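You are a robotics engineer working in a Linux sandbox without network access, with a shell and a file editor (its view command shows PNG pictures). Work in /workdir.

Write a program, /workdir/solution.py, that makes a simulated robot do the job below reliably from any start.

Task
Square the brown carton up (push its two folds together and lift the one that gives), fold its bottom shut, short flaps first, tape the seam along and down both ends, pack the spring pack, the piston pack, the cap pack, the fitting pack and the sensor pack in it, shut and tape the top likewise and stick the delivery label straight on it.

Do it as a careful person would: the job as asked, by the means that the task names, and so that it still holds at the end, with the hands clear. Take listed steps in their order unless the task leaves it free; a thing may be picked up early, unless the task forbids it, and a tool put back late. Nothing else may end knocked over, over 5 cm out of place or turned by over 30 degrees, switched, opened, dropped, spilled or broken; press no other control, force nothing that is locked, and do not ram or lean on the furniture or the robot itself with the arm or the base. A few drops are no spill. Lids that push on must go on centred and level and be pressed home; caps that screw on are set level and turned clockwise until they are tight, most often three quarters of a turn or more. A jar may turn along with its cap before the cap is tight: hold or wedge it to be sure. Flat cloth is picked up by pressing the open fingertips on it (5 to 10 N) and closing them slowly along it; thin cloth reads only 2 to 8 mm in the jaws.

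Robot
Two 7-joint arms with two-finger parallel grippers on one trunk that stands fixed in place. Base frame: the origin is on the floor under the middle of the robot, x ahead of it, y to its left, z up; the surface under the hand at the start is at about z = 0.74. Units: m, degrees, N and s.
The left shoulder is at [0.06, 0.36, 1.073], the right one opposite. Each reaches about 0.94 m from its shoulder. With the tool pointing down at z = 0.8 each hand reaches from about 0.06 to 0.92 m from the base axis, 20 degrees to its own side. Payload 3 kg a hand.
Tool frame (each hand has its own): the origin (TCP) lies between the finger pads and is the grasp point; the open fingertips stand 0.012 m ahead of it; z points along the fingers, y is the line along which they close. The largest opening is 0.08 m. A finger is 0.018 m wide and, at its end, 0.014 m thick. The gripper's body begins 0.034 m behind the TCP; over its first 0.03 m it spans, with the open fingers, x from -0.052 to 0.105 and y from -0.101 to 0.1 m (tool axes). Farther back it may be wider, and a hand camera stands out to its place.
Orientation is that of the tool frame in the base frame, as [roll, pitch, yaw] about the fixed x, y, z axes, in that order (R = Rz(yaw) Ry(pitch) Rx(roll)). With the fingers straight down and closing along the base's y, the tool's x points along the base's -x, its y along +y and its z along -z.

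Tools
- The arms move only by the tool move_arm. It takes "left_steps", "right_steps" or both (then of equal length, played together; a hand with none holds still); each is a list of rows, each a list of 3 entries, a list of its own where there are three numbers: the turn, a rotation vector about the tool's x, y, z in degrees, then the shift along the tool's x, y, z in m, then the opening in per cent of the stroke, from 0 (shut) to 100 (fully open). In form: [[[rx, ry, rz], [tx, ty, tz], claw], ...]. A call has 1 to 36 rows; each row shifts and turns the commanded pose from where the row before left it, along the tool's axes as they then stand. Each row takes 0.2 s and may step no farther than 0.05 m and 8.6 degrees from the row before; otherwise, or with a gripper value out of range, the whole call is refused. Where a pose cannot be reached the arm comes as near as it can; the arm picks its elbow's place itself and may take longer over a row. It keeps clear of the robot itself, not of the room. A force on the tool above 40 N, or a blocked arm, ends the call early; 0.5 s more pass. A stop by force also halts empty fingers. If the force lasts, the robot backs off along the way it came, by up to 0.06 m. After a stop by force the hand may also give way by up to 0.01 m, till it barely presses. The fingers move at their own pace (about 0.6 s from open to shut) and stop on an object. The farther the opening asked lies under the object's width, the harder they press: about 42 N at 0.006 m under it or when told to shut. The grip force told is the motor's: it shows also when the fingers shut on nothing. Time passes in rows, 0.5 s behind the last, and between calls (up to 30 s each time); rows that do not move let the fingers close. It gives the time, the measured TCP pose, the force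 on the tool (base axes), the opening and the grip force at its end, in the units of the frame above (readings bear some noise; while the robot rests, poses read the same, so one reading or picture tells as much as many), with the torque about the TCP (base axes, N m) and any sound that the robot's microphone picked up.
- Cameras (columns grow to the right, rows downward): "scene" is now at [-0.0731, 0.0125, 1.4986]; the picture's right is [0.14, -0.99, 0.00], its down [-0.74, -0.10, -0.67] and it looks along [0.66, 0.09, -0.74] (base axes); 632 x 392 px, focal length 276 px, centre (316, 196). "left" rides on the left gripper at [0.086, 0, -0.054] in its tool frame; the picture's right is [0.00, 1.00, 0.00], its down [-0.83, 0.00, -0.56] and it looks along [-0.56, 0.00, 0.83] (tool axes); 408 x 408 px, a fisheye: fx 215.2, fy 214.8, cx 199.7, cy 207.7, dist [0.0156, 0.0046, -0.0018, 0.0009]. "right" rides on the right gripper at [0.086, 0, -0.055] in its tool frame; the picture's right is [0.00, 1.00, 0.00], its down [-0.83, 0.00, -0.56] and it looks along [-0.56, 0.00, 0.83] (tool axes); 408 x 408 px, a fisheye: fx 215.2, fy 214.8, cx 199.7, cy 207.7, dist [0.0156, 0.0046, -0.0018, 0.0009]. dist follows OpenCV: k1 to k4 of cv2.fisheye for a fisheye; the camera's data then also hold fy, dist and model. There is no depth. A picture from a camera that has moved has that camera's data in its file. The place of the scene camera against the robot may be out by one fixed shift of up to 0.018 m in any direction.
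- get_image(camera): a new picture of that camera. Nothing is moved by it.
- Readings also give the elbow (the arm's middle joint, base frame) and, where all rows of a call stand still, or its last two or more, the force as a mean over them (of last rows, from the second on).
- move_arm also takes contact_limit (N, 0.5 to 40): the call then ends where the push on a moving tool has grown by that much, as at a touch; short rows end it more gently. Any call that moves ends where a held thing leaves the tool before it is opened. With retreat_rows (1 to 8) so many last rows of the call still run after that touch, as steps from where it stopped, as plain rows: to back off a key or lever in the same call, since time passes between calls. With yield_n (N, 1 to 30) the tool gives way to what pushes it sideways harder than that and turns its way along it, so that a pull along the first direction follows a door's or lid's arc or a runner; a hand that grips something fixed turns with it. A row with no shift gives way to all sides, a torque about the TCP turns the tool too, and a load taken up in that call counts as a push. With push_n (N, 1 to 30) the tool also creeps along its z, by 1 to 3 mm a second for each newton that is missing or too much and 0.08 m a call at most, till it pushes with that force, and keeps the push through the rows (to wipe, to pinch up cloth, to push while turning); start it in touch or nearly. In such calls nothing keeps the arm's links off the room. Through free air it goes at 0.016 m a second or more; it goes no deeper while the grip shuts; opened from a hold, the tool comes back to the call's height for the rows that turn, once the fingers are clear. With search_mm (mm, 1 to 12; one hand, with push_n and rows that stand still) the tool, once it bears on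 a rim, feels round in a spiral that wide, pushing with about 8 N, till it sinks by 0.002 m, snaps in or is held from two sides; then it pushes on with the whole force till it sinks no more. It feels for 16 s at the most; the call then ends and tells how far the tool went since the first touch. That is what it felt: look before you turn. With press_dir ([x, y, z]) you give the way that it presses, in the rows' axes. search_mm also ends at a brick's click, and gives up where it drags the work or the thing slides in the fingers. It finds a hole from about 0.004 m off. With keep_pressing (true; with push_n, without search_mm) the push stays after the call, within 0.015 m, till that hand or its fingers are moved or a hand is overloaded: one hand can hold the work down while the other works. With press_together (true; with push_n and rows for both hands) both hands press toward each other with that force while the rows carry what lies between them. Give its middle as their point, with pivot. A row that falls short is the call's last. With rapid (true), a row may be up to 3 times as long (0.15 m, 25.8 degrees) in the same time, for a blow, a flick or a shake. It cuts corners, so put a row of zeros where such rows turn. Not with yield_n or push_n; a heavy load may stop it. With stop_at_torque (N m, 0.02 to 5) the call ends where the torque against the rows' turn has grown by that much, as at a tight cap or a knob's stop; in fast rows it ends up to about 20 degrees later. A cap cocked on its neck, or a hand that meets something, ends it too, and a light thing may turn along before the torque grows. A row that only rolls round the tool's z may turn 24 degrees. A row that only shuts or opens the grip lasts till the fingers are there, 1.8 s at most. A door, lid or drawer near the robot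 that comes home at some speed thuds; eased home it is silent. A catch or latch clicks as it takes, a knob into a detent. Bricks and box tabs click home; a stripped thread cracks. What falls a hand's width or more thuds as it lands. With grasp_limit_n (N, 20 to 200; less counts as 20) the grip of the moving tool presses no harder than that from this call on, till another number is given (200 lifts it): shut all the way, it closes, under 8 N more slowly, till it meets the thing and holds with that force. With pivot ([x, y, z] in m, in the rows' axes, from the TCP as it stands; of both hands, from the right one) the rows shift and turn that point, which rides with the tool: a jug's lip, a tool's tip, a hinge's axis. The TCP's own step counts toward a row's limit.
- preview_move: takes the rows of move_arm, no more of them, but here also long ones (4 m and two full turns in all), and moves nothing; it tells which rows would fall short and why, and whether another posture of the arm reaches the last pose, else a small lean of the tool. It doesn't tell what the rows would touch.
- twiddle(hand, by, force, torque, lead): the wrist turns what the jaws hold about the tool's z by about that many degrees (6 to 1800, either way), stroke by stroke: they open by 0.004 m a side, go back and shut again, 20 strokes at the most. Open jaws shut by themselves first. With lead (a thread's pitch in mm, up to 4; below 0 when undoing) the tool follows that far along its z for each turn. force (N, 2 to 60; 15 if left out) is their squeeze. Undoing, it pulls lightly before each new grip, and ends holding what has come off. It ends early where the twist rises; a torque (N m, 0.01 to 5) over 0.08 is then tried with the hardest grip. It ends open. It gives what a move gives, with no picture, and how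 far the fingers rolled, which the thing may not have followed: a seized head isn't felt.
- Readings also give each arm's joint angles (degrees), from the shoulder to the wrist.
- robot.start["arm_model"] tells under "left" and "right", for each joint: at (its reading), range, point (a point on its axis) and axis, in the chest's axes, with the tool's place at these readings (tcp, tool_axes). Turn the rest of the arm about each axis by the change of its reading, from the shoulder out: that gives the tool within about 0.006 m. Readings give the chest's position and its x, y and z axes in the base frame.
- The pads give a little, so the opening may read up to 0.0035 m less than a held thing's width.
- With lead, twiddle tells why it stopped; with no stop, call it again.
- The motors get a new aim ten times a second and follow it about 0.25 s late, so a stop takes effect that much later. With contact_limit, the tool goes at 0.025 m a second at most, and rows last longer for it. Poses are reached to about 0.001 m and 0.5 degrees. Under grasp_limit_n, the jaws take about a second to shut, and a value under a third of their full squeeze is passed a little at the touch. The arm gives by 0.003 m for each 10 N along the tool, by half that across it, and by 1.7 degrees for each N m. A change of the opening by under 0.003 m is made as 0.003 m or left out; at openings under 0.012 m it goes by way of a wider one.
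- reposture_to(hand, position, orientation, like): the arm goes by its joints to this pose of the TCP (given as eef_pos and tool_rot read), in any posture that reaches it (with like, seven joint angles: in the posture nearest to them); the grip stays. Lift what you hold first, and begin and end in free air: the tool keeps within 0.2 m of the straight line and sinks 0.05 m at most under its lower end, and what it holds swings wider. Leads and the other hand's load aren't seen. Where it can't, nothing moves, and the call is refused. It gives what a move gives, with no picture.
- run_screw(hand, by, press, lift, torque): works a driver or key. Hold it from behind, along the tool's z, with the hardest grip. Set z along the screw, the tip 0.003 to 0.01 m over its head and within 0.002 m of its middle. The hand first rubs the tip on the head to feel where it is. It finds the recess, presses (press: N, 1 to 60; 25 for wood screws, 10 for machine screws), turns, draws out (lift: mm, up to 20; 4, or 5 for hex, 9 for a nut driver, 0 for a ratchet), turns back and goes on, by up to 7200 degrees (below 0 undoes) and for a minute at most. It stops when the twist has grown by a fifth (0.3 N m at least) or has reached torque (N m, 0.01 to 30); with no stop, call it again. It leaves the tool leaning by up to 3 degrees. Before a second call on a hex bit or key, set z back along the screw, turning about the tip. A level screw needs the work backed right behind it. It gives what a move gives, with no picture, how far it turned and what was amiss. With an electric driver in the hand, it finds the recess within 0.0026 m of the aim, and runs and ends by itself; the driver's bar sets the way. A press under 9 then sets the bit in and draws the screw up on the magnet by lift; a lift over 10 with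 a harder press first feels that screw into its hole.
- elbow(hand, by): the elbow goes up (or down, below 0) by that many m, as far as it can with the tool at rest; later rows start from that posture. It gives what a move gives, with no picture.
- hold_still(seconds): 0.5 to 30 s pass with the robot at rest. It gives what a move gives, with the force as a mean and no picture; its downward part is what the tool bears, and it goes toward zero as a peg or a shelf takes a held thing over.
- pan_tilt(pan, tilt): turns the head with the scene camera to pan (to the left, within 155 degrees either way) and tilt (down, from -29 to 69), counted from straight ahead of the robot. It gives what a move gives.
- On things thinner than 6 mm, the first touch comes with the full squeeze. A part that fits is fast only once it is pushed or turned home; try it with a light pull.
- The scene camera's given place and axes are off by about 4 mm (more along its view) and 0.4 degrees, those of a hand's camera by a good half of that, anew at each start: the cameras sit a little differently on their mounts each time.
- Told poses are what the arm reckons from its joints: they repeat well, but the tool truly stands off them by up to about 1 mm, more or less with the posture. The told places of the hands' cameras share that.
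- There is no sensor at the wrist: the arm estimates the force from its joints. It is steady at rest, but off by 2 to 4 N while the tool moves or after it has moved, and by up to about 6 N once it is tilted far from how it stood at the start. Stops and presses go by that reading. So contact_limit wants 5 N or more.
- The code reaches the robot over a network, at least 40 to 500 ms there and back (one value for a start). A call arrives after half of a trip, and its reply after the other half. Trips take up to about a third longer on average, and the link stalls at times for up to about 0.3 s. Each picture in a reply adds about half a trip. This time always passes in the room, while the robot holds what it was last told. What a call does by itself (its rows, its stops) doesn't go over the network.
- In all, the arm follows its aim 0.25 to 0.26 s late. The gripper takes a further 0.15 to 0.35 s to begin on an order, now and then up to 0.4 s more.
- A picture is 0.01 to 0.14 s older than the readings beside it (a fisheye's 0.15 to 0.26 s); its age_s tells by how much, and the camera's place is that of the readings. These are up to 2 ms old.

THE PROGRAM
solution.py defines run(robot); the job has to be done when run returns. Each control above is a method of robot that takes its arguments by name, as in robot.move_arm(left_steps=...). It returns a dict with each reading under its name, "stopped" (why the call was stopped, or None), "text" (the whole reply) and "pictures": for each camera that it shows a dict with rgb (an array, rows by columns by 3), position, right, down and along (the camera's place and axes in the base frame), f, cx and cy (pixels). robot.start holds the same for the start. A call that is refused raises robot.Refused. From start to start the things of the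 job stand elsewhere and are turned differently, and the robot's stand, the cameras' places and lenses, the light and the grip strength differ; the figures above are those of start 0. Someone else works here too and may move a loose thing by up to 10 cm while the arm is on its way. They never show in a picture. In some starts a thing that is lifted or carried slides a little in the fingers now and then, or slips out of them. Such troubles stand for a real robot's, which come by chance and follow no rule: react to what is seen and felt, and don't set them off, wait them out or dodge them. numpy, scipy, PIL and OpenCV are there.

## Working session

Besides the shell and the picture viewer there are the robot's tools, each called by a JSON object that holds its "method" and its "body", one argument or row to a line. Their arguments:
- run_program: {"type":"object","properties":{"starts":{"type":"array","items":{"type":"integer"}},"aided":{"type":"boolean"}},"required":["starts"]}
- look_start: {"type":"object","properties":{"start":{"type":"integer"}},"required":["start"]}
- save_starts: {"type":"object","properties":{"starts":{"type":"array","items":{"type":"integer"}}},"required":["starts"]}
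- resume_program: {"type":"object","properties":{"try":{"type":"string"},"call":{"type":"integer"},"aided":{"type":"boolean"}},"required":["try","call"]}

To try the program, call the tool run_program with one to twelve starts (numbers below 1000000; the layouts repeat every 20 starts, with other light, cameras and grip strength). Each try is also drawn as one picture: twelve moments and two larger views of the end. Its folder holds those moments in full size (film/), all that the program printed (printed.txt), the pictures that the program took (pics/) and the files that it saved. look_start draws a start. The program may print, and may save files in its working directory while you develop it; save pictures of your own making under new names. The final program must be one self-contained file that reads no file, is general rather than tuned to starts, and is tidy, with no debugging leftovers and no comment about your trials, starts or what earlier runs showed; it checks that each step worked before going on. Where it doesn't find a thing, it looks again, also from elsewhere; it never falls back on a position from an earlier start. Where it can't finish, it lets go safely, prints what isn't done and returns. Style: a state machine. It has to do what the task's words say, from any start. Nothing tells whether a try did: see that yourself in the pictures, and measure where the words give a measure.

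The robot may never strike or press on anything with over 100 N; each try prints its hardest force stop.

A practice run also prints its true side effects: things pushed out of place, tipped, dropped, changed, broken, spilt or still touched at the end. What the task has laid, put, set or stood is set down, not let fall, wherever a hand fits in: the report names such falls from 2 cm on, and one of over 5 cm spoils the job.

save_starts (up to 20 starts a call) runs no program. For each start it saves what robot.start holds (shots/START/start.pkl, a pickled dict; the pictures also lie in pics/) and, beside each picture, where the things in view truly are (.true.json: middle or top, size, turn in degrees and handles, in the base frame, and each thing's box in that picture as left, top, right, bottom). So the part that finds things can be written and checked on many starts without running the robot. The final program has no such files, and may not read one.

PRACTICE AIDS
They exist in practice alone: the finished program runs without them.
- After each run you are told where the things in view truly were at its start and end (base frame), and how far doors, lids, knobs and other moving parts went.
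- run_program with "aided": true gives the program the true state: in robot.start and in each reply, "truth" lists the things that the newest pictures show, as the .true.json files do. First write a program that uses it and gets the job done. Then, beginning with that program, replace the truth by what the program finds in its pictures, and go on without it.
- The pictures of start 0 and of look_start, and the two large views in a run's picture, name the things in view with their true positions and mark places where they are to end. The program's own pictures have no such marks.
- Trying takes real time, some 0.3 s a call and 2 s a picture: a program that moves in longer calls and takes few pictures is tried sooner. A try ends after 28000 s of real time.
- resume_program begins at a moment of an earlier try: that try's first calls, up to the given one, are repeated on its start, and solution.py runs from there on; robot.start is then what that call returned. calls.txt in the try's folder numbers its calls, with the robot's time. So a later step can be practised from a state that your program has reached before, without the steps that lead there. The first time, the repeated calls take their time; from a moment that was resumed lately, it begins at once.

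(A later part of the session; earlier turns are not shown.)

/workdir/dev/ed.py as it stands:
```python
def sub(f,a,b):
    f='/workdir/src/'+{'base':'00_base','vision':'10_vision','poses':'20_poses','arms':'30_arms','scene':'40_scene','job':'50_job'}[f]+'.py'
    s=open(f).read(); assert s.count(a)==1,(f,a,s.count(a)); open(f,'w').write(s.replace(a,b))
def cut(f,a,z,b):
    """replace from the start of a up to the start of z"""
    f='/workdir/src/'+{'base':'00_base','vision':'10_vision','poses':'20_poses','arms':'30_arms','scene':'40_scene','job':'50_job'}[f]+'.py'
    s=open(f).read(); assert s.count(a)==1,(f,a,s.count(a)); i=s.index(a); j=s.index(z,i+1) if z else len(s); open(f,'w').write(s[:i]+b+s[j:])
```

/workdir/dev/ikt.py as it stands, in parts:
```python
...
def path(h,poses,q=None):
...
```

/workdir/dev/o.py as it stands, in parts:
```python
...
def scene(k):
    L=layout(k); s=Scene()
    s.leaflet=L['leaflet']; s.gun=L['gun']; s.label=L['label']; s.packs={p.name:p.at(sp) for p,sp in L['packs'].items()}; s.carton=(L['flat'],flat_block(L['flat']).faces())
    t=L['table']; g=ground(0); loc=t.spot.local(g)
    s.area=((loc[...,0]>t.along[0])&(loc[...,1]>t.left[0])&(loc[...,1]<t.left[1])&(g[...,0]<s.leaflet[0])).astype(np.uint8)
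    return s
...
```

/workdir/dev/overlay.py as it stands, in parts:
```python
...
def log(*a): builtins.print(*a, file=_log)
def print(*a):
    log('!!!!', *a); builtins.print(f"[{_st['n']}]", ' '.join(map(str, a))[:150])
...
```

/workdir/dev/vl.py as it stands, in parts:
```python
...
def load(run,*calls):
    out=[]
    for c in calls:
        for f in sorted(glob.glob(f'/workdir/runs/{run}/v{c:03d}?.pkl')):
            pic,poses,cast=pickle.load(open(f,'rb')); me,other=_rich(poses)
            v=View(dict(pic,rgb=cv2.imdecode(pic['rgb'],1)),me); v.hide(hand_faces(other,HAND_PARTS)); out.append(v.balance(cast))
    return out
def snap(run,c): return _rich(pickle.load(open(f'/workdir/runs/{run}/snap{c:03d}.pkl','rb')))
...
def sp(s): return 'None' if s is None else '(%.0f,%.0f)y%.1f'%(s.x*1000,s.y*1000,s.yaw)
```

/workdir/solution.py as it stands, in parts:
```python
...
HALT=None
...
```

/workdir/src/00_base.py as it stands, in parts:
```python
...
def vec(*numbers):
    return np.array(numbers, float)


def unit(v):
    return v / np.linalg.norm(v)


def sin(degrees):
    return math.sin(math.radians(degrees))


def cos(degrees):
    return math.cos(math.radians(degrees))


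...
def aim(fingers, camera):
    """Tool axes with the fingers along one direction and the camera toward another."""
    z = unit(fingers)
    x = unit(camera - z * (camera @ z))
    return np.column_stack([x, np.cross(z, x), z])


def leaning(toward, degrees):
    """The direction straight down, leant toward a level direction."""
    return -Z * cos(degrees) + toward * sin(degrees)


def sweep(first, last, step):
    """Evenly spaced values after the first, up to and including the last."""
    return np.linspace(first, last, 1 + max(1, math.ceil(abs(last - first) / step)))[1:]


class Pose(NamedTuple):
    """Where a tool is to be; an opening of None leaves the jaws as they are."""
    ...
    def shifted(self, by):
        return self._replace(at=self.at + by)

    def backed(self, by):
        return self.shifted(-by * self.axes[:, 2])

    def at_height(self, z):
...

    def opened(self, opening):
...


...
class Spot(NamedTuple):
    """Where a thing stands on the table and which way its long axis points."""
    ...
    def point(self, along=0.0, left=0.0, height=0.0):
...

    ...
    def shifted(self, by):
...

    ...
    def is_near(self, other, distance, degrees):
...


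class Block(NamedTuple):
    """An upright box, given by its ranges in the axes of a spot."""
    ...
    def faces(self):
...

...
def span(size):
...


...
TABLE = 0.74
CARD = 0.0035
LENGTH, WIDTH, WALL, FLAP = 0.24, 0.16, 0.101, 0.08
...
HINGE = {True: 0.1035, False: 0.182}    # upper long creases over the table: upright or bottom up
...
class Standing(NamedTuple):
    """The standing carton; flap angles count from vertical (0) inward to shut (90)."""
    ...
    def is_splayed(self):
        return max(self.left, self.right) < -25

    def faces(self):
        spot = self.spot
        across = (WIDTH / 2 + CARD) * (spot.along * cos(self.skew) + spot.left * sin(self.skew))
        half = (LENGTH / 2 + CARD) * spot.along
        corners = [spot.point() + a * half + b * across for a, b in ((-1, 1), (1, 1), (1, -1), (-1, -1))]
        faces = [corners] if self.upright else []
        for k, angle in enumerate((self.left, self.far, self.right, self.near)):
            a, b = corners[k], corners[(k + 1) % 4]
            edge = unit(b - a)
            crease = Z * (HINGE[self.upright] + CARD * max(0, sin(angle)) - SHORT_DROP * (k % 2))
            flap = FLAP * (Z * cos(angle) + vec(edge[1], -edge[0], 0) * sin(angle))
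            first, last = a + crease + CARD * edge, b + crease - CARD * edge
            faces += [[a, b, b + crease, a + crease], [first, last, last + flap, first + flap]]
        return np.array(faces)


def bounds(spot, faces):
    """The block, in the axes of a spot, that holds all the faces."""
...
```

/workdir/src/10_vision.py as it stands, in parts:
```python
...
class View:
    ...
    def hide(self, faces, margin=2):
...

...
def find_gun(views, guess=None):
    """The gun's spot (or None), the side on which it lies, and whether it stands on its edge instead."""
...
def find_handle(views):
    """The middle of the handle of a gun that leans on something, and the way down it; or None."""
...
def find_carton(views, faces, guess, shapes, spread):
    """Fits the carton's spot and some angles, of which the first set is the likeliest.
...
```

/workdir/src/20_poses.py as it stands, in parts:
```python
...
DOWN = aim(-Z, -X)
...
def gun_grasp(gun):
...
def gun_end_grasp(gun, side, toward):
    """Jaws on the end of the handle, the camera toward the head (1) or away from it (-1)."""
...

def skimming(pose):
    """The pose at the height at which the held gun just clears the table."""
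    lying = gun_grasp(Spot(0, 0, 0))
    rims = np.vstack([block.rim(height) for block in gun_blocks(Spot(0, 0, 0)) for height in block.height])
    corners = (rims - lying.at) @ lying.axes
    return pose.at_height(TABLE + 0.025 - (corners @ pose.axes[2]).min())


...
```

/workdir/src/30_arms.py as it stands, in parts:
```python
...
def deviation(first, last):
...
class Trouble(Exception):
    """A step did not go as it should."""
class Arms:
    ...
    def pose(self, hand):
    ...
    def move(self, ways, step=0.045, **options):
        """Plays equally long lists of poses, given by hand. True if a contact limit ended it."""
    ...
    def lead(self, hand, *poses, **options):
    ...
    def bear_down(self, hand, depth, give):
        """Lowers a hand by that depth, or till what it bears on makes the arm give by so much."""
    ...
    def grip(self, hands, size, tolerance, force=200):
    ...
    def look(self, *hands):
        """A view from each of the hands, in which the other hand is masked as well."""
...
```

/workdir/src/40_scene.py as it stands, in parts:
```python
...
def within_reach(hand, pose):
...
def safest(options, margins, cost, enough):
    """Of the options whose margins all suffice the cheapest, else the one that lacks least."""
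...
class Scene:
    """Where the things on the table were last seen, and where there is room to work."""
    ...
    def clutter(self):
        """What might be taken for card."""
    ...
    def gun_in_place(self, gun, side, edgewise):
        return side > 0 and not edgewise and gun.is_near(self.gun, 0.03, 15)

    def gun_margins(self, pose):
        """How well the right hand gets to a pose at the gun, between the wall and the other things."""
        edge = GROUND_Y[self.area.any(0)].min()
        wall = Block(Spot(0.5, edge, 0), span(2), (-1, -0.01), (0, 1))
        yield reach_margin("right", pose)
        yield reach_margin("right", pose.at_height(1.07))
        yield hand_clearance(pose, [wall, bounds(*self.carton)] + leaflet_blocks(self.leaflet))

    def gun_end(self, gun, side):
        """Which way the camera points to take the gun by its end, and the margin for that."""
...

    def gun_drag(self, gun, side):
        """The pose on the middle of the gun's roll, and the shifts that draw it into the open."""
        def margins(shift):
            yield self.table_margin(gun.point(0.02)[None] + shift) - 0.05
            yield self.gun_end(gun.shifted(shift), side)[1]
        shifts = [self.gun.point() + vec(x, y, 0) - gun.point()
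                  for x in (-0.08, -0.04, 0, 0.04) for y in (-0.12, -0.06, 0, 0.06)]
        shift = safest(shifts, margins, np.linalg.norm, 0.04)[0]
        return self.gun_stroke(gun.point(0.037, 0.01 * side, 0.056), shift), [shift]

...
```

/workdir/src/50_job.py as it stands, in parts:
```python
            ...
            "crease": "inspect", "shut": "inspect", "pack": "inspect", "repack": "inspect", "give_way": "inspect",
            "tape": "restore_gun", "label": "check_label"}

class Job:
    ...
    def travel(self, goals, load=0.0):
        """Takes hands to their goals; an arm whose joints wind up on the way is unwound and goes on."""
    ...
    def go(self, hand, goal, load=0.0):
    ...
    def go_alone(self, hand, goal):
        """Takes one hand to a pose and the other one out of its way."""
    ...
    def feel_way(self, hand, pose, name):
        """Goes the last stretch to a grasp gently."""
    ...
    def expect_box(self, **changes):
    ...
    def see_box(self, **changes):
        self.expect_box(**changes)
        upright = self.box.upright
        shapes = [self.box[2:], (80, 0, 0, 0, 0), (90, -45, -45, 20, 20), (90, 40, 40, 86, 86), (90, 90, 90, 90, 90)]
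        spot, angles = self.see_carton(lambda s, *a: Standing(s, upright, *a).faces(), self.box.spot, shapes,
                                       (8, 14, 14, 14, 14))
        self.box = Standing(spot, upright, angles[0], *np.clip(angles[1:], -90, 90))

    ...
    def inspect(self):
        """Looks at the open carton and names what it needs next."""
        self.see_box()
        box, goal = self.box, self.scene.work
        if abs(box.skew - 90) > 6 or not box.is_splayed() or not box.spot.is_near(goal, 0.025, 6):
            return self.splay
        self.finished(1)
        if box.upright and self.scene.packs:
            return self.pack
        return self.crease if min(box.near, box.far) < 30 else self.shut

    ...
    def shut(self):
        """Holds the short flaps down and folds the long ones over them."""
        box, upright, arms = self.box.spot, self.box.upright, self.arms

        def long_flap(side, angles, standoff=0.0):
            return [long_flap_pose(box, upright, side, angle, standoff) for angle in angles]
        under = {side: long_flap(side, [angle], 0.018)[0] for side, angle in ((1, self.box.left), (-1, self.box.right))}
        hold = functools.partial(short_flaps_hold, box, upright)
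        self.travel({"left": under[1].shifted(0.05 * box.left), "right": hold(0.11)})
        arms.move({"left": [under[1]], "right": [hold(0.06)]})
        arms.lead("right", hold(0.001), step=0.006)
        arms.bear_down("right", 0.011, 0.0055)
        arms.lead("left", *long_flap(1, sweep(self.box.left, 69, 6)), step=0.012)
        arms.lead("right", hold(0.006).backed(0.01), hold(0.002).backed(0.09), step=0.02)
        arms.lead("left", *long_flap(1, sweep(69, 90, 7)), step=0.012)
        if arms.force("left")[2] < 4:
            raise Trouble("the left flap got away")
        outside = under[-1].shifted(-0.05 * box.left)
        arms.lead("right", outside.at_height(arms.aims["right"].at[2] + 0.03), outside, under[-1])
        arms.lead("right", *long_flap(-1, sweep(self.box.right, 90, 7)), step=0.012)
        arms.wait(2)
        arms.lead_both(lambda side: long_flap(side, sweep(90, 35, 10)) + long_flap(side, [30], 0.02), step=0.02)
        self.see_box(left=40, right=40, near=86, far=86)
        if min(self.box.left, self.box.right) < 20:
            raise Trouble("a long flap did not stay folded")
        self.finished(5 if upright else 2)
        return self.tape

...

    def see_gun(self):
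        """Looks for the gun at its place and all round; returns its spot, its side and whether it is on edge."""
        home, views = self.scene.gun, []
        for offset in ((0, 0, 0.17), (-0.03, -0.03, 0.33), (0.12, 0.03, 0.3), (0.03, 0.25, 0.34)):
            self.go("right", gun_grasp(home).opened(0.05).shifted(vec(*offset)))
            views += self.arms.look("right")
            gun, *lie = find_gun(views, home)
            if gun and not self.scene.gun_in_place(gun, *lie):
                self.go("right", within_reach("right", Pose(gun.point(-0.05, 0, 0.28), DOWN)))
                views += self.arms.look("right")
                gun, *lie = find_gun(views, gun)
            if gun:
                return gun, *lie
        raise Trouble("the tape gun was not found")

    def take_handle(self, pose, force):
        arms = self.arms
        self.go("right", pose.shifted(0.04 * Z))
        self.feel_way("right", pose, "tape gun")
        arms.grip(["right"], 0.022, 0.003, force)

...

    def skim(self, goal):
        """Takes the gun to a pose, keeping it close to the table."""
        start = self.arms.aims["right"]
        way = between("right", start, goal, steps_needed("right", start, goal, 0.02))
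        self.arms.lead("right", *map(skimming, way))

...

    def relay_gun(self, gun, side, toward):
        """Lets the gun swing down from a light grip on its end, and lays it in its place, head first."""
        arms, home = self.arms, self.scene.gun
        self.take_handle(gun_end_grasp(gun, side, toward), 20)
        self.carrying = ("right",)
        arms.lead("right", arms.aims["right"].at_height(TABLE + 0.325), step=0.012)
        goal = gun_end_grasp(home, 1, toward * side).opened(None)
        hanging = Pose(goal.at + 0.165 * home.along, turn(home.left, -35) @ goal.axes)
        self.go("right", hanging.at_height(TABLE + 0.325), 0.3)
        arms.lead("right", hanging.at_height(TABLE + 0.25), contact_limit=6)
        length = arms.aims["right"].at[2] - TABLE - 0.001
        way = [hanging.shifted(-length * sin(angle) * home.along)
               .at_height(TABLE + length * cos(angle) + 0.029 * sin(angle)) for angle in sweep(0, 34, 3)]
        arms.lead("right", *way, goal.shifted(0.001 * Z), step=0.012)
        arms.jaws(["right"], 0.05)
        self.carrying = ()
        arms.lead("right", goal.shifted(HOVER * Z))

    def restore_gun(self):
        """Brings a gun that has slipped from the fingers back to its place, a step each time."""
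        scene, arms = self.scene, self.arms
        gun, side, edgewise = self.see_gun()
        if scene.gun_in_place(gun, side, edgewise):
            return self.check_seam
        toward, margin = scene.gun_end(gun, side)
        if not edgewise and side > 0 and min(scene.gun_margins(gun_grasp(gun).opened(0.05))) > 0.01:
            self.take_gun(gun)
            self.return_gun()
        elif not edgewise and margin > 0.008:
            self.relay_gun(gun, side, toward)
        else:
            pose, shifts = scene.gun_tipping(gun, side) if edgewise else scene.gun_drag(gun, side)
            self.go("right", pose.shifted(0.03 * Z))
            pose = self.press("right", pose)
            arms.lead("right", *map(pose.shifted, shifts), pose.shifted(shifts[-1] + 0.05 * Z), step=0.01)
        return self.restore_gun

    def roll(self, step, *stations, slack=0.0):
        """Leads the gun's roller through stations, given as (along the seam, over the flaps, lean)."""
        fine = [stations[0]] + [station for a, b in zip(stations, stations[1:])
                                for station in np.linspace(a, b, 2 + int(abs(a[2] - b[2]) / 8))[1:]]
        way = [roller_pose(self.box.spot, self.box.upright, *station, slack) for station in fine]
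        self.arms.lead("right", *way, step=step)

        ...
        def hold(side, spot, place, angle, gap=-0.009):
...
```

View /workdir/runs/088_start217/f184_carton.jpg

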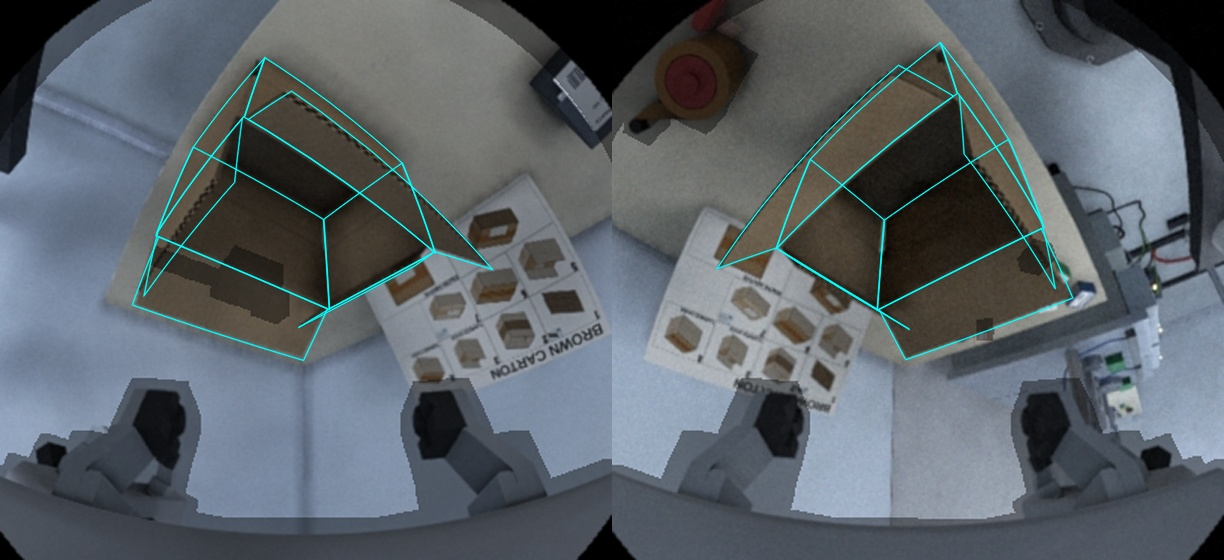

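```bash
cd /workdir && cat > /tmp/t1.py <<'E'
exec(open('/workdir/dev/vl.py').read())
import re,os
def filled(s,*a):
    f=Standing(s,False,*a).faces()
    spot=s; across=(WIDTH/2+CARD)*(spot.along*cos(a[0])+spot.left*sin(a[0])); half=(LENGTH/2+CARD)*spot.along
    return np.vstack([[[spot.point()+p*half+q*across for p,q in ((-1,1),(1,1),(1,-1),(-1,-1))]],f])
for run in sys.argv[1:]:
    L=open(f'/workdir/runs/{run}/log.txt').read().split('\n'); n=0; tr={}
    for l in L:
        if l.startswith('==== turn_over'): break
        m=re.match(r'(\d+) ',l)
        if m: n=int(m[1])
        for k,v in re.findall(r'C_(\w+)=(-?\d+)',l): tr[k]=v
        m=re.match(r'   SEE carton \((\d+),(-?\d+)\)y(\S+) \((.*,.*)\) q(\S+)',l)
        if m and float(m[5])<0.85:
            ang=[float(x) for x in m[4].split(',')]
            if max(ang[1:3])>80: continue
            views=load(run,n)
            if not views: continue
            sc=snap(run,max(int(os.path.basename(f)[4:7]) for f in glob.glob(f'/workdir/runs/{run}/snap*') if int(os.path.basename(f)[4:7])<=n))['scene']
            S=Scene(); vars(S).update(sc)
            for v in views:
                for b in S.clutter(): v.hide(b.faces(),0)
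            g=Spot(int(m[1])/1000,int(m[2])/1000,float(m[3]))
            a0=[90,-42,-42,44*(ang[3]>25),44*(ang[4]>25)] if ang[1]<0 else [90,40,40,86,86]
            r=find_carton(views,filled,g,[a0],(8,14,14,14,14))
            print(run[-3:],n,'old',m[1],m[2],m[3],m[4],m[5],'| new',sp(r[0]),r[1].round(0),'%.2f'%r[2],'| true',[tr.get(k) for k in ('back_wall','back_B','front_B','left_B','right_B')])
E
(python3 /tmp/t1.py 088_start217 088_start225 088_start213 > /tmp/o1 &  python3 /tmp/t1.py 088_start212 088_start214 088_start231 > /tmp/o2; wait); cat /tmp/o1 /tmp/o2
```

```text
217 174 old 582 -176 -0.5 88.2,-41.9,-43.0,-0.9,4.2 0.70 | new (582,-177)y-0.4 [ 88. -42. -43.   0.   4.] 0.92 | true ['91', '-42', '-43', '0', '-0']
217 184 old 587 -182 1.5 86.0,-43.7,-42.1,5.2,49.1 0.64 | new (587,-182)y1.7 [ 86. -44. -42.  -0.  49.] 0.86 | true ['93', '-42', '-43', '0', '45']
217 188 old 587 -182 1.8 85.9,-43.2,-42.3,-0.5,48.3 0.64 | new (589,-181)y2.1 [ 87. -43. -43.  -2.  48.] 0.83 | true ['93', '-42', '-43', '0', '45']
217 192 old 586 -181 2.1 86.2,-42.5,-42.2,2.3,48.0 0.66 | new (584,-180)y2.2 [ 87. -39. -43.   4.  48.] 0.91 | true ['93', '-42', '-43', '0', '45']
217 202 old 584 -177 2.7 84.1,-42.8,-46.1,46.7,50.5 0.72 | new (584,-177)y2.4 [ 84. -43. -46.  44.  50.] 0.88 | true ['93', '-42', '-45', '45', '45']
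225 152 old 559 -220 -0.8 91.4,-42.7,-43.5,0.7,2.2 0.76 | new (559,-220)y-0.4 [ 91. -41. -44.  -1.   2.] 0.94 | true ['90', '-42', '-42', '0', '-0']
225 162 old 564 -225 1.6 86.8,-41.6,-43.6,1.4,47.5 0.71 | new (564,-226)y1.6 [ 87. -42. -43.   0.  48.] 0.93 | true ['92', '-42', '-42', '0', '45']
225 172 old 557 -225 -0.1 87.2,-42.0,-46.7,47.8,48.5 0.74 | new (557,-224)y-0.0 [ 87. -42. -47.  44.  48.] 0.91 | true ['94', '-42', '-47', '45', '45']
225 192 old 555 -229 -0.4 89.1,34.2,59.9,88.7,89.7 0.72 | new (555,-230)y-0.4 [89. 34. 60. 88. 89.] 0.77 | true ['92', '34', '-47', '82', '89']
225 197 old 555 -228 -0.8 89.6,34.7,60.4,83.2,89.2 0.72 | new (555,-228)y-0.7 [89. 35. 60. 88. 89.] 0.78 | true ['92', '34', '-47', '82', '89']
225 209 old 555 -229 -0.6 89.3,34.1,60.1,88.5,89.9 0.72 | new (555,-229)y-0.6 [89. 34. 60. 88. 89.] 0.77 | true ['92', '34', '-47', '82', '89']
225 221 old 556 -229 -0.8 89.1,34.8,61.4,88.5,90.0 0.74 | new (556,-230)y-0.7 [89. 35. 61. 87. 90.] 0.79 | true ['92', '34', '-47', '82', '89']
213 127 old 582 -176 0.7 87.9,-43.5,-42.5,-0.0,-0.4 0.74 | new (582,-176)y0.4 [ 88. -43. -43.  -0.  -0.] 0.95 | true ['90', '-42', '-42', '0', '-0']
213 137 old 585 -178 1.9 85.4,-42.7,-43.6,5.6,45.9 0.68 | new (585,-178)y1.8 [ 85. -43. -43.  -1.  46.] 0.92 | true ['92', '-42', '-42', '0', '44']
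213 147 old 580 -177 0.9 85.6,-45.0,-42.9,48.8,46.6 0.75 | new (580,-177)y0.8 [ 86. -45. -43.  43.  47.] 0.92 | true ['94', '-42', '-42', '45', '44']
212 112 old 579 -179 -0.4 90.7,-42.1,-42.5,3.7,3.8 0.75 | new (579,-180)y0.2 [ 90. -42. -42.   0.   4.] 0.94 | true ['90', '-42', '-43', '0', '-0']
212 122 old 585 -186 2.1 87.5,-44.4,-40.9,1.7,48.8 0.71 | new (585,-187)y2.2 [ 87. -45. -40.   0.  49.] 0.93 | true ['92', '-42', '-43', '0', '46']
212 132 old 581 -181 1.5 86.3,-42.1,-45.7,50.3,48.3 0.76 | new (581,-181)y1.6 [ 86. -42. -46.  44.  48.] 0.94 | true ['92', '-42', '-45', '46', '46']
214 132 old 549 -239 -0.3 90.1,-43.4,-42.0,3.1,1.7 0.74 | new (549,-239)y-0.0 [ 90. -42. -42.  -0.   2.] 0.94 | true ['90', '-43', '-42', '0', '-0']
214 142 old 554 -245 2.0 86.6,-43.9,-41.8,3.1,46.1 0.68 | new (554,-245)y1.8 [ 87. -44. -42.  -1.  46.] 0.92 | true ['93', '-43', '-42', '0', '45']
214 152 old 549 -240 2.2 86.1,-43.5,-47.2,49.1,46.7 0.73 | new (549,-240)y2.2 [ 86. -43. -47.  44.  47.] 0.93 | true ['93', '-43', '-48', '45', '45']
231 147 old 580 -180 -0.2 90.0,-44.3,-45.0,4.0,1.3 0.75 | new (580,-179)y-0.2 [ 90. -44. -45.  -1.   1.] 0.95 | true ['90', '-43', '-42', '0', '-0']
231 157 old 584 -184 2.4 85.6,-43.5,-45.5,5.4,46.3 0.70 | new (584,-185)y2.6 [ 86. -44. -45.  -0.  46.] 0.93 | true ['92', '-43', '-42', '0', '45']
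231 167 old 581 -186 1.0 86.4,-46.0,-46.6,54.6,47.4 0.72 | new (581,-186)y1.3 [ 86. -46. -46.  44.  47.] 0.92 | true ['92', '-43', '-42', '45', '45']
```

```bash
cd /workdir && cp -r src src_088 && cat > /tmp/e1.py <<'E'
import sys; sys.path.insert(0,'dev')
from ed import *
sub('base',"faces = [corners] if self.upright else []","faces = [corners]")
sub('base','''        return max(self.left, self.right) < -25
''','''        return max(self.left, self.right) < -25

    def is_half_shut(self):
        return self.left > 20 and min(self.near, self.far) > 60
''')
sub('job','''        shapes = [self.box[2:], (80, 0, 0, 0, 0), (90, -45, -45, 20, 20), (90, 40, 40, 86, 86), (90, 90, 90, 90, 90)]
''','''        shapes = [self.box[2:], (80, 0, 0, 0, 0), (90, -45, -45, 20, 20), (90, 40, -45, 86, 86), (90, 40, 40, 86, 86),
                  (90, 90, 90, 90, 90)]
''')
sub('job','''        box, goal = self.box, self.scene.work
        if abs(box.skew - 90) > 6''','''        box, goal = self.box, self.scene.work
        if box.is_half_shut():
            return self.shut
        if abs(box.skew - 90) > 6''')
cut('job','''        hold = functools.partial(short_flaps_hold, box, upright)''','''        outside = under[-1].shifted''','''        hold = functools.partial(short_flaps_hold, box, upright)
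        if self.box.is_half_shut():
            self.go_alone("left", under[1])
            way = long_flap(1, [self.box.left, *sweep(self.box.left, 90, 7)])
        else:
            self.travel({"left": under[1].shifted(0.05 * box.left), "right": hold(0.11)})
            arms.move({"left": [under[1]], "right": [hold(0.06)]})
            arms.lead("right", hold(0.001), step=0.006)
            arms.bear_down("right", 0.011, 0.0055)
            arms.lead("left", *long_flap(1, sweep(self.box.left, 69, 6)), step=0.012)
            self.expect_box(left=40, near=86, far=86)
            arms.lead("right", hold(0.006).backed(0.01), hold(0.002).backed(0.09), step=0.02)
            way = long_flap(1, sweep(69, 90, 7))
        arms.lead("left", *way, step=0.012)
        if deviation(way[-1], arms.pose("left"))[0] < 0.0015:
            raise Trouble("the left flap got away")
''')
# gun
cut('job','''    def see_gun(self):''','''    def skim(self, goal):''','''    def gun_views(self):
        """Views of the gun's place and of all round it, one more each time."""
        views = []
        for offset in ((0, 0, 0.17), (-0.03, -0.03, 0.33), (0.12, 0.03, 0.3), (0.03, 0.25, 0.34)):
            self.go("right", gun_grasp(self.scene.gun).opened(0.05).shifted(vec(*offset)))
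            views += self.arms.look("right")
            yield views

    def see_gun(self):
        """The gun's spot (None unless it lies on the table), its side and whether it is on edge."""
        for views in self.gun_views():
            gun, *lie = find_gun(views, self.scene.gun)
            if gun and not self.scene.gun_in_place(gun, *lie):
                self.go("right", within_reach("right", Pose(gun.point(-0.05, 0, 0.28), DOWN)))
                views += self.arms.look("right")
                gun, *lie = find_gun(views, gun)
            if gun:
                break
        return gun, *lie

    def take_handle(self, pose, tolerance, force):
        arms = self.arms
        self.go("right", pose.backed(0.04))
        self.feel_way("right", pose, "tape gun")
        arms.grip(["right"], 0.022, tolerance, force)

    def take_gun(self, gun):
        self.take_handle(gun_grasp(gun).opened(0.05), 0.003, 200)
        self.has_gun = True
        self.arms.lead("right", skimming(gun_grasp(gun)), step=0.005)

''')
sub('job','''        self.go("right", pose.backed(0.04))
        self.feel_way("right", pose, "tape gun")''','''        self.go("right", pose.shifted(0.04 * Z))
        self.feel_way("right", pose, "tape gun")''')
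cut('job','''    def relay_gun(self, gun, side, toward):''','''        hanging = Pose(goal.at''','''    def relay_gun(self, grasp, shift, toward):
        """Lets the gun swing down from a light grip on its end, and lays it in its place, head first."""
        arms, home = self.arms, self.scene.gun
        self.take_handle(grasp, 0.012, 20)
        self.carrying = ("right",)
        arms.lead("right", arms.aims["right"].shifted(shift).at_height(TABLE + 0.325), step=0.012)
        goal = gun_end_grasp(home, 1, toward).opened(None)
''')
sub('job','''            return self.check_seam
        toward, margin = scene.gun_end(gun, side)''','''            return self.check_seam
        if not gun:
            return self.lift_gun
        toward, margin = scene.gun_end(gun, side)''')
sub('job',"self.relay_gun(gun, side, toward)","self.relay_gun(gun_end_grasp(gun, side, toward), vec(0, 0, 0), toward * side)")
sub('job','''    def roll(self, step, *stations''','''    def lift_gun(self):
        """Takes the gun by its raised handle if it has come to lean on something."""
        *_, views = self.gun_views()
        handle = find_handle(views)
        if handle:
            middle, down = handle
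            self.go("right", within_reach("right", Pose(middle + 0.16 * Z, DOWN)))
            handle = find_handle(views + self.arms.look("right"))
        if not handle:
            raise Trouble("the tape gun was not found")
        middle, down = handle
        grasp, toward = self.scene.gun_lifting(middle, down)
        self.relay_gun(grasp, 0.17 * down, toward)
        return self.restore_gun

    def roll(self, step, *stations''')
sub('job','''            middle, down = handle
            self.go("right", within_reach("right", Pose(middle + 0.16 * Z, DOWN)))''','''            self.go("right", within_reach("right", Pose(handle[0] + 0.16 * Z, DOWN)))''')
sub('job','''"tape": "restore_gun", "label"''','''"tape": "restore_gun", "lift_gun": "restore_gun", "label"''')
sub('scene',"return side > 0 and not edgewise and gun.is_near(self.gun, 0.03, 15)","return bool(gun) and side > 0 and not edgewise and gun.is_near(self.gun, 0.03, 15)")
sub('scene','''    def gun_drag(self, gun, side):''','''    def gun_lifting(self, middle, down):
        """The grasp on the raised handle of a leaning gun, and which way the camera then points."""
        options = itertools.product((0.047, 0.03, 0.01), (0, 20, 40), (-1, 1))
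        option, margin = safest(options, lambda o: self.gun_margins(raised_handle_grasp(middle, down, *o)),
                                lambda o: o[1] / 1000 - o[0], 0.002)
        if margin < -0.003:
            raise Trouble("the hand cannot get at the tape gun")
        return raised_handle_grasp(middle, down, *option), option[2]

    def gun_drag(self, gun, side):''')
sub('poses','''def skimming(pose):''','''def raised_handle_grasp(middle, down, back, lean, toward):
    """Likewise on a raised handle, so far back from its middle; the hand leans toward the head."""
    head = unit(down * vec(1, 1, 0))
    return Pose(middle - back * down + 0.003 * Z, aim(leaning(-head, lean), toward * head), 0.06)


def skimming(pose):''')
E
python3 /tmp/e1.py && sed -n '/def shut(self)/,/def slide_box/p' src/50_job.py && cat > /tmp/t2.py <<'E'
exec(open('/workdir/dev/vl.py').read())
run='088_start224'
views=load(run,474,477,480,483)
S=Scene(); vars(S).update(snap(run,471)['scene'])
h=find_handle(views); print(h)
print(bounds(*S.carton))
for o in itertools.product((0.047, 0.03, 0.01), (0, 20), (-1, 1)): print(o,np.round(list(S.gun_margins(raised_handle_grasp(*h,*o))),3))
print(S.gun_lifting(*h))
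E
python3 /tmp/t2.py; awk 'length>120' src/*.py
```

```text
    def shut(self):
        """Holds the short flaps down and folds the long ones over them."""
        box, upright, arms = self.box.spot, self.box.upright, self.arms

        def long_flap(side, angles, standoff=0.0):
            return [long_flap_pose(box, upright, side, angle, standoff) for angle in angles]
        under = {side: long_flap(side, [angle], 0.018)[0] for side, angle in ((1, self.box.left), (-1, self.box.right))}
        hold = functools.partial(short_flaps_hold, box, upright)
        if self.box.is_half_shut():
            self.go_alone("left", under[1])
            way = long_flap(1, [self.box.left, *sweep(self.box.left, 90, 7)])
        else:
            self.travel({"left": under[1].shifted(0.05 * box.left), "right": hold(0.11)})
            arms.move({"left": [under[1]], "right": [hold(0.06)]})
            arms.lead("right", hold(0.001), step=0.006)
            arms.bear_down("right", 0.011, 0.0055)
            arms.lead("left", *long_flap(1, sweep(self.box.left, 69, 6)), step=0.012)
            self.expect_box(left=40, near=86, far=86)
            arms.lead("right", hold(0.006).backed(0.01), hold(0.002).backed(0.09), step=0.02)
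            way = long_flap(1, sweep(69, 90, 7))
        arms.lead("left", *way, step=0.012)
        if deviation(way[-1], arms.pose("left"))[0] < 0.0015:
            raise Trouble("the left flap got away")
        outside = under[-1].shifted(-0.05 * box.left)
        arms.lead("right", outside.at_height(arms.aims["right"].at[2] + 0.03), outside, under[-1])
        arms.lead("right", *long_flap(-1, sweep(self.box.right, 90, 7)), step=0.012)
        arms.wait(2)
        arms.lead_both(lambda side: long_flap(side, sweep(90, 35, 10)) + long_flap(side, [30], 0.02), step=0.02)
        self.see_box(left=40, right=40, near=86, far=86)
        if min(self.box.left, self.box.right) < 20:
            raise Trouble("a long flap did not stay folded")
        self.finished(5 if upright else 2)
        return self.tape

    def slide_box(self, goal):
(array([ 0.647, -0.282,  0.85 ]), array([ 0.656, -0.706, -0.266]))
Block(spot=Spot(x=np.float64(0.5993231478731366), y=np.float64(-0.19993294939577771), yaw=np.float64(20.685230897474582)), along=(np.float64(-0.1270849500939168), np.float64(0.12708495009391685)), left=(np.float64(-0.08342300721518094), np.float64(0.08342300721518091)), height=(np.float64(0.0), np.float64(0.1610354511226486)))
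(0.047, 0, -1) [ 0.231  0.189 -0.048]
(0.047, 0, 1) [ 0.231  0.189 -0.048]
(0.047, 20, -1) [ 0.189  0.149 -0.045]
(0.047, 20, 1) [ 0.189  0.149 -0.045]
(0.03, 0, -1) [ 0.222  0.181 -0.042]
(0.03, 0, 1) [ 0.222  0.181 -0.042]
(0.03, 20, -1) [ 0.179  0.139 -0.045]
(0.03, 20, 1) [ 0.179  0.139 -0.045]
(0.01, 0, -1) [ 0.211  0.171 -0.029]
(0.01, 0, 1) [ 0.211  0.171 -0.029]
(0.01, 20, -1) [ 0.166  0.127 -0.027]
(0.01, 20, 1) [ 0.166  0.127 -0.027]
Traceback (most recent call last):
  File "/tmp/t2.py", line 8, in <module>
    print(S.gun_lifting(*h))
          ~~~~~~~~~~~~~^^^^
  File "40_scene", line 394, in gun_lifting
Trouble: the hand cannot get at the tape gun
```

```bash
cd /workdir && cat > /tmp/e2.py <<'E'
import sys; sys.path.insert(0,'dev')
from ed import *
sub('scene','def gun_margins(self, pose):','def gun_margins(self, pose, carton=None):')
sub('scene','[wall, bounds(*self.carton)] + leaflet_blocks','[wall, carton or bounds(*self.carton)] + leaflet_blocks')
sub('scene','''    def gun_lifting(self, middle, down):
        """The grasp on the raised handle of a leaning gun, and which way the camera then points."""
''','''    def gun_lifting(self, middle, down, box):
        """The grasp on the raised handle of a leaning gun, and which way the camera then points."""
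        walls = Block(box.spot, span(LENGTH + 2 * CARD), span(WIDTH + 2 * CARD), (0, HINGE[box.upright] + CARD))
''')
sub('scene','self.gun_margins(raised_handle_grasp(middle, down, *o)),','self.gun_margins(raised_handle_grasp(middle, down, *o), walls),')
sub('job','self.scene.gun_lifting(middle, down)','self.scene.gun_lifting(middle, down, self.box)')
E
python3 /tmp/e2.py && sed -i 's/print(S.gun_lifting(\*h))/print(S.gun_lifting(*h,snap(run,471)["job"]["box"]))/; /^for o in/d' /tmp/t2.py && python3 /tmp/t2.py; awk 'length>120' src/*.py
./build resume=088_start224:471 trouble=4
```

```text
(array([ 0.647, -0.282,  0.85 ]), array([ 0.656, -0.706, -0.266]))
Block(spot=Spot(x=np.float64(0.5993231478731366), y=np.float64(-0.19993294939577771), yaw=np.float64(20.685230897474582)), along=(np.float64(-0.1270849500939168), np.float64(0.12708495009391685)), left=(np.float64(-0.08342300721518094), np.float64(0.08342300721518091)), height=(np.float64(0.0), np.float64(0.1610354511226486)))
(Pose(at=array([ 0.616, -0.249,  0.865]), axes=array([[-0.681,  0.732, -0.   ],
       [ 0.732,  0.681,  0.   ],
       [ 0.   ,  0.   , -1.   ]]), opening=0.06), -1)
['align', 'check_label', 'check_seam', 'clear', 'crack', 'crease', 'give_way', 'inspect', 'label', 'lift_gun', 'pack', 'repack', 'restore_gun', 'retrieve', 'shut', 'splay', 'square', 'stand', 'survey', 'tape', 'turn_over']
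```

```bash
cd /workdir && python3 - <<'E'
import base64
b=base64.b64encode(open('runs/088_start225/snap187.pkl','rb').read()).decode()
open('/tmp/x2.py','w').write(f'''
_run0=run
def run(robot):
    global RESUME, HALT
    if robot.start['time_s']<700:
        RESUME={b!r}; HALT=lambda name,job: name=='check_seam'
    else: HALT=lambda name,job: name=='label'
    _run0(robot)
''')
E
./build resume=088_start224:471 trouble=4 extra=/tmp/x2.py >/dev/null
```

```text
(no output)
```

{"method": "resume_program", "body": {
  "try": "088_start224",
  "call": 471,
  "aided": true
}}

```text
start 224: the program ran to its end; ended at 1340 s after 100 calls; force stops 1, the hardest at 40 N; side effects: none; picture: runs/089_start224/film.png
truly, at the start (base frame, m): brown carton middle [0.626, -0.078, 0.742], turned -83.0 degrees; spring pack middle [0.544, 0.136, 0.756], turned -92.0 degrees; brown carton inside top [0.581, -0.084, 0.823], turned -83.0 degrees; piston pack middle [0.558, 0.247, 0.755], turned -7.0 degrees; cap pack middle [0.678, 0.334, 0.761], turned -5.0 degrees; fitting pack middle [0.667, 0.191, 0.755], turned 125.0 degrees; sensor pack middle [0.8, 0.081, 0.758], turned -12.0 degrees; delivery label middle [0.804, 0.301, 0.815], turned -105.0 degrees; label feeder middle [0.829, 0.294, 0.777], turned -105.0 degrees; brown carton back bottom flap middle [0.554, -0.248, 0.751], turned to 0.0 degrees (shut 90.0, open 0.0); brown carton back wall middle [0.645, -0.237, 0.751], turned to 178.0 degrees (shut 90.0, open 0.0); brown carton right bottom flap middle [0.563, -0.287, 0.745], turned to -0.0 degrees (shut 90.0, open 0.0); brown carton front bottom flap middle [0.535, -0.089, 0.742], turned to 0.0 degrees (shut 90.0, open 0.0);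 brown carton left bottom flap middle [0.534, -0.049, 0.748], turned to 0.0 degrees (shut 90.0, open 0.0); brown carton left wall middle [0.621, -0.039, 0.748], turned to 2.0 degrees (shut 90.0, open 0.0); brown carton back top flap middle [0.736, -0.226, 0.751], turned to 0.0 degrees (shut 90.0, open 0.0)
truly, at the end (base frame, m): spring pack middle [0.533, 0.067, 0.756], turned -90.0 degrees; brown carton inside top [0.324, -0.169, 0.15], turned -33.0 degrees; piston pack middle [0.558, 0.247, 0.755], turned -7.0 degrees; cap pack middle [0.678, 0.334, 0.761], turned -5.0 degrees; fitting pack middle [0.667, 0.191, 0.755], turned 125.0 degrees; sensor pack middle [0.8, 0.081, 0.758], turned -12.0 degrees; delivery label middle [0.804, 0.301, 0.815], turned -105.0 degrees; red tape gun middle [0.684, -0.439, 0.769], turned 11.0 degrees
truly, parts that move: brown carton back bottom flap turns from 90 (shut) to 0 (open) degrees: 0 at the start, -89.8 to 90.1 on the way, 89.8 at the end; brown carton back wall turns from 90 (shut) to 0 (open) degrees: 178 at the start, 47.1 to 178 on the way, 92.3 at the end; brown carton right bottom flap turns from 90 (shut) to 0 (open) degrees: -0 at the start, -0 to 91.7 on the way, 89.7 at the end; brown carton front bottom flap turns from 90 (shut) to 0 (open) degrees: 0 at the start, -90.8 to 90.1 on the way, 89.8 at the end; brown carton left bottom flap turns from 90 (shut) to 0 (open) degrees: 0 at the start, -0.2 to 92.7 on the way, 89.7 at the end; brown carton left wall turns from 90 (shut) to 0 (open) degrees: 2 at the start, 2 to 132.9 on the way, 87.7 at the end; brown carton back top flap turns from 90 (shut) to 0 (open) degrees: 0 at the start, -87.8 to 1.1 on the way, -41.9 at the end; brown carton left top flap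 turns from 90 (shut) to 0 (open) degrees: 0 at the start, -0.3 to 90.7 on the way, 50.7 at the end
[491] Trouble in state check_seam: the carton was not found
[511] Trouble in state check_seam: the carton was not found
[531] Trouble in state check_seam: the carton was not found
[551] Trouble in state check_seam: the carton was not found
[571] HALT the carton was not found
[571] halted
[571] real 2036 s
```

{"method": "resume_program", "body": {
  "try": "088_start225",
  "call": 187,
  "aided": true
}}

```text
start 225: the program ran to its end; ended at 548 s after 60 calls; force stops 0; side effects: none; picture: runs/090_start225/film.png
truly, at the start (base frame, m): brown carton middle [0.488, -0.217, 0.742], turned -75.0 degrees; spring pack middle [0.439, -0.04, 0.756], turned 156.0 degrees; brown carton inside top [0.445, -0.228, 0.823], turned -75.0 degrees; piston pack middle [0.486, 0.193, 0.755], turned 164.0 degrees; cap pack middle [0.749, -0.13, 0.761], turned -96.0 degrees; fitting pack middle [0.537, 0.084, 0.755], turned 114.0 degrees; sensor pack middle [0.696, -0.014, 0.758], turned 164.0 degrees; delivery label middle [0.674, 0.149, 0.815], turned -98.0 degrees; brown carton back wall middle [0.529, -0.372, 0.751], turned to 178.0 degrees (shut 90.0, open 0.0); brown carton back bottom flap middle [0.441, -0.395, 0.751], turned to 0.0 degrees (shut 90.0, open 0.0); brown carton back top flap middle [0.617, -0.348, 0.751], turned to 0.0 degrees (shut 90.0, open 0.0); label feeder middle [0.7, 0.145, 0.777], turned -98.0 degrees; red tape gun middle [0.594, -0.578, 0.769], turned 5.0 degrees; brown carton front bottom flap middle [0.4, -0.24, 0.742], turned to 0.0 degrees (shut 90.0, open 0.0); brown carton front top flap middle [0.576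, -0.194, 0.742], turned to 0.0 degrees (shut 90.0, open 0.0); brown carton left wall middle [0.478, -0.178, 0.748], turned to 2.0 degrees (shut 90.0, open 0.0)
truly, at the end (base frame, m): brown carton middle [0.63, -0.275, 0.871], turned 22.0 degrees; spring pack middle [0.44, 0.069, 0.756], turned -175.0 degrees; brown carton inside top [0.599, -0.2, 0.916], turned 22.0 degrees; piston pack middle [0.486, 0.193, 0.755], turned 164.0 degrees; cap pack middle [0.82, 0.231, 0.761], turned -96.0 degrees; fitting pack middle [0.542, 0.089, 0.755], turned 83.0 degrees; sensor pack middle [0.763, 0.008, 0.758], turned 74.0 degrees; delivery label middle [0.674, 0.149, 0.815], turned -98.0 degrees; brown carton back bottom flap middle [0.588, -0.16, 0.922], turned to 90.2 degrees (shut 90.0, open 0.0); brown carton right bottom flap middle [0.676, -0.167, 0.918], turned to 89.9 degrees (shut 90.0, open 0.0); brown carton back wall middle [0.573, -0.122, 0.871], turned to 91.9 degrees (shut 90.0, open 0.0); brown carton front bottom flap middle [0.614, -0.238, 0.922], turned to 90.2 degrees (shut 90.0, open 0.0); brown carton left bottom flap middle [0.527, -0.23, 0.918], turned to 89.9 degrees (shut 90.0, open 0.0); red tape gun middle [0.595, -0.574, 0.769], turned 5.0 degrees; brown carton left wall middle [0.488, -0.245, 0.871], turned to 88.1 degrees (shut 90.0, open 0.0); brown carton back top flap middle [0.573, -0.123, 0.78], turned to 0.9 degrees (shut 90.0, open 0.0)
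truly, parts that move: brown carton back wall turns from 90 (shut) to 0 (open) degrees: 178 at the start, 46.1 to 178 on the way, 91.9 at the end; brown carton back bottom flap turns from 90 (shut) to 0 (open) degrees: 0 at the start, -89.8 to 90.3 on the way, 90.2 at the end; brown carton back top flap turns from 90 (shut) to 0 (open) degrees: 0 at the start, -1.3 to 1.7 on the way, 0.9 at the end; brown carton front bottom flap turns from 90 (shut) to 0 (open) degrees: 0 at the start, -90.4 to 90.3 on the way, 90.2 at the end; brown carton front top flap turns from 90 (shut) to 0 (open) degrees: 0 at the start, 0 to 3.2 on the way, 0.1 at the end; brown carton left wall turns from 90 (shut) to 0 (open) degrees: 2 at the start, 2 to 133.9 on the way, 88.1 at the end; brown carton left top flap turns from 90 (shut) to 0 (open) degrees: 0 at the start, 0 to 0 on the way, 0 at the end; brown carton left bottom flap turns from 90 (shut) to 0 (open) degrees: 0 at the start, -0.6 to 91.5 on the way, 89.9 at the end
[247] halted
[247] real 800 s
```

View /workdir/runs/089_start224/film.png

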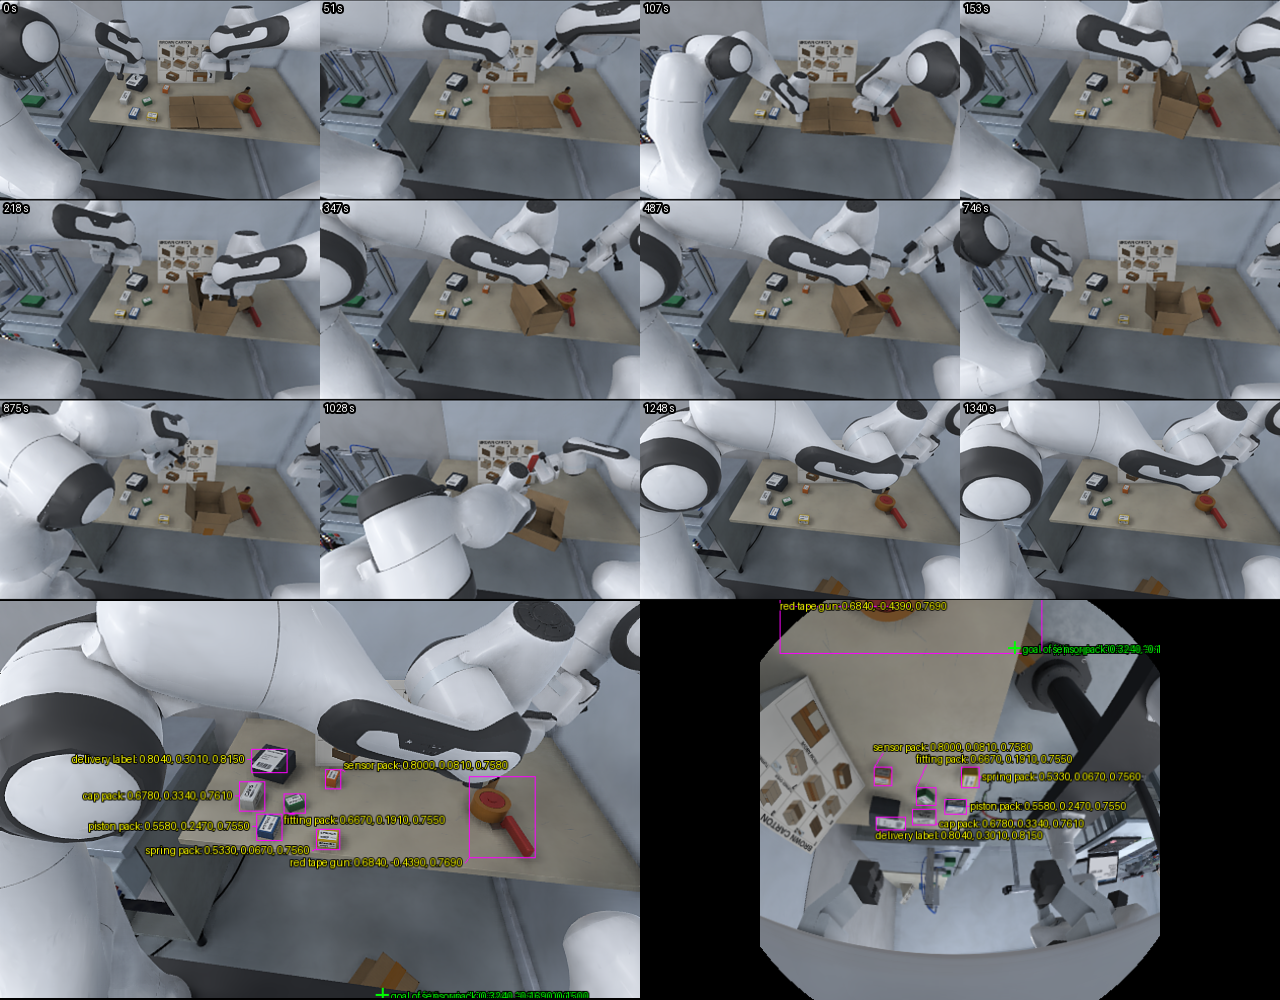

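```bash
cd /workdir; ls runs/089_start224 runs/089_start224/film | head -40; diff <(cut -c1-100 runs/089_start224/calls.txt | head -471) <(cut -c1-100 runs/088_start224/calls.txt | head -471) | head -20; ./st 088_start224
```

```text
runs/089_start224:
calls.txt
f474_gun.jpg
f480_carton.jpg
f485_carton.jpg
f490_carton.jpg
f491_trouble.jpg
f500_carton.jpg
f505_carton.jpg
f510_carton.jpg
f511_trouble.jpg
f520_carton.jpg
f525_carton.jpg
f530_carton.jpg
f531_trouble.jpg
f540_carton.jpg
f545_carton.jpg
f550_carton.jpg
f551_trouble.jpg
f560_carton.jpg
f565_carton.jpg
f570_carton.jpg
f571_trouble.jpg
film
film.png
log.txt
pics
printed.txt
snap471.pkl
snap474.pkl
snap495.pkl
snap515.pkl
snap535.pkl
snap555.pkl
solution.py
v474r.pkl
v480l.pkl
v480r.pkl
v485l.pkl
v485r.pkl
208,471c208,471
< 208 478.4 s reposture_to
< 209 479.3 s move_arm
< 210 479.5 s get_image
< 211 479.7 s get_image
< 212 486.9 s reposture_to
< 213 490.0 s move_arm
< 214 493.1 s move_arm
< 215 496.1 s move_arm
< 216 503.0 s reposture_to
< 217 503.8 s move_arm
< 218 504.0 s get_image
< 219 504.2 s get_image
< 220 508.0 s move_arm
< 221 508.8 s move_arm
< 222 509.0 s get_image
< 223 515.0 s reposture_to
< 224 517.9 s move_arm
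< 225 521.4 s move_arm
< 226 523.1 s move_arm
runs/088_start224:  survey:0 clear:8,23 align:23 clear:32 align:32 clear:41 align:41 crack:45 align:52 square:56 align:62 stand:66 splay:72 crease:90 crease:100 shut:110 tape:128 TROUBLE restore_gun:152 check_seam:155 tape:160 TROUBLE restore_gun:176,187,203 check_seam:206 tape:211 check_seam:254 (1.00,1.00,1.00) turn_over:267 splay:285 pack:302,318,334,352,368,386 crease:390 crease:400 shut:410 tape:426 TROUBLE restore_gun:471 TROUBLE restore_gun:488 TROUBLE restore_gun:505 TROUBLE restore_gun:522 TROUBLE restore_gun:539 TROUBLE restore_gun:556 TROUBLE restore_gun:573 TROUBLE restore_gun:590 TROUBLE restore_gun:607 TROUBLE restore_gun:624
```

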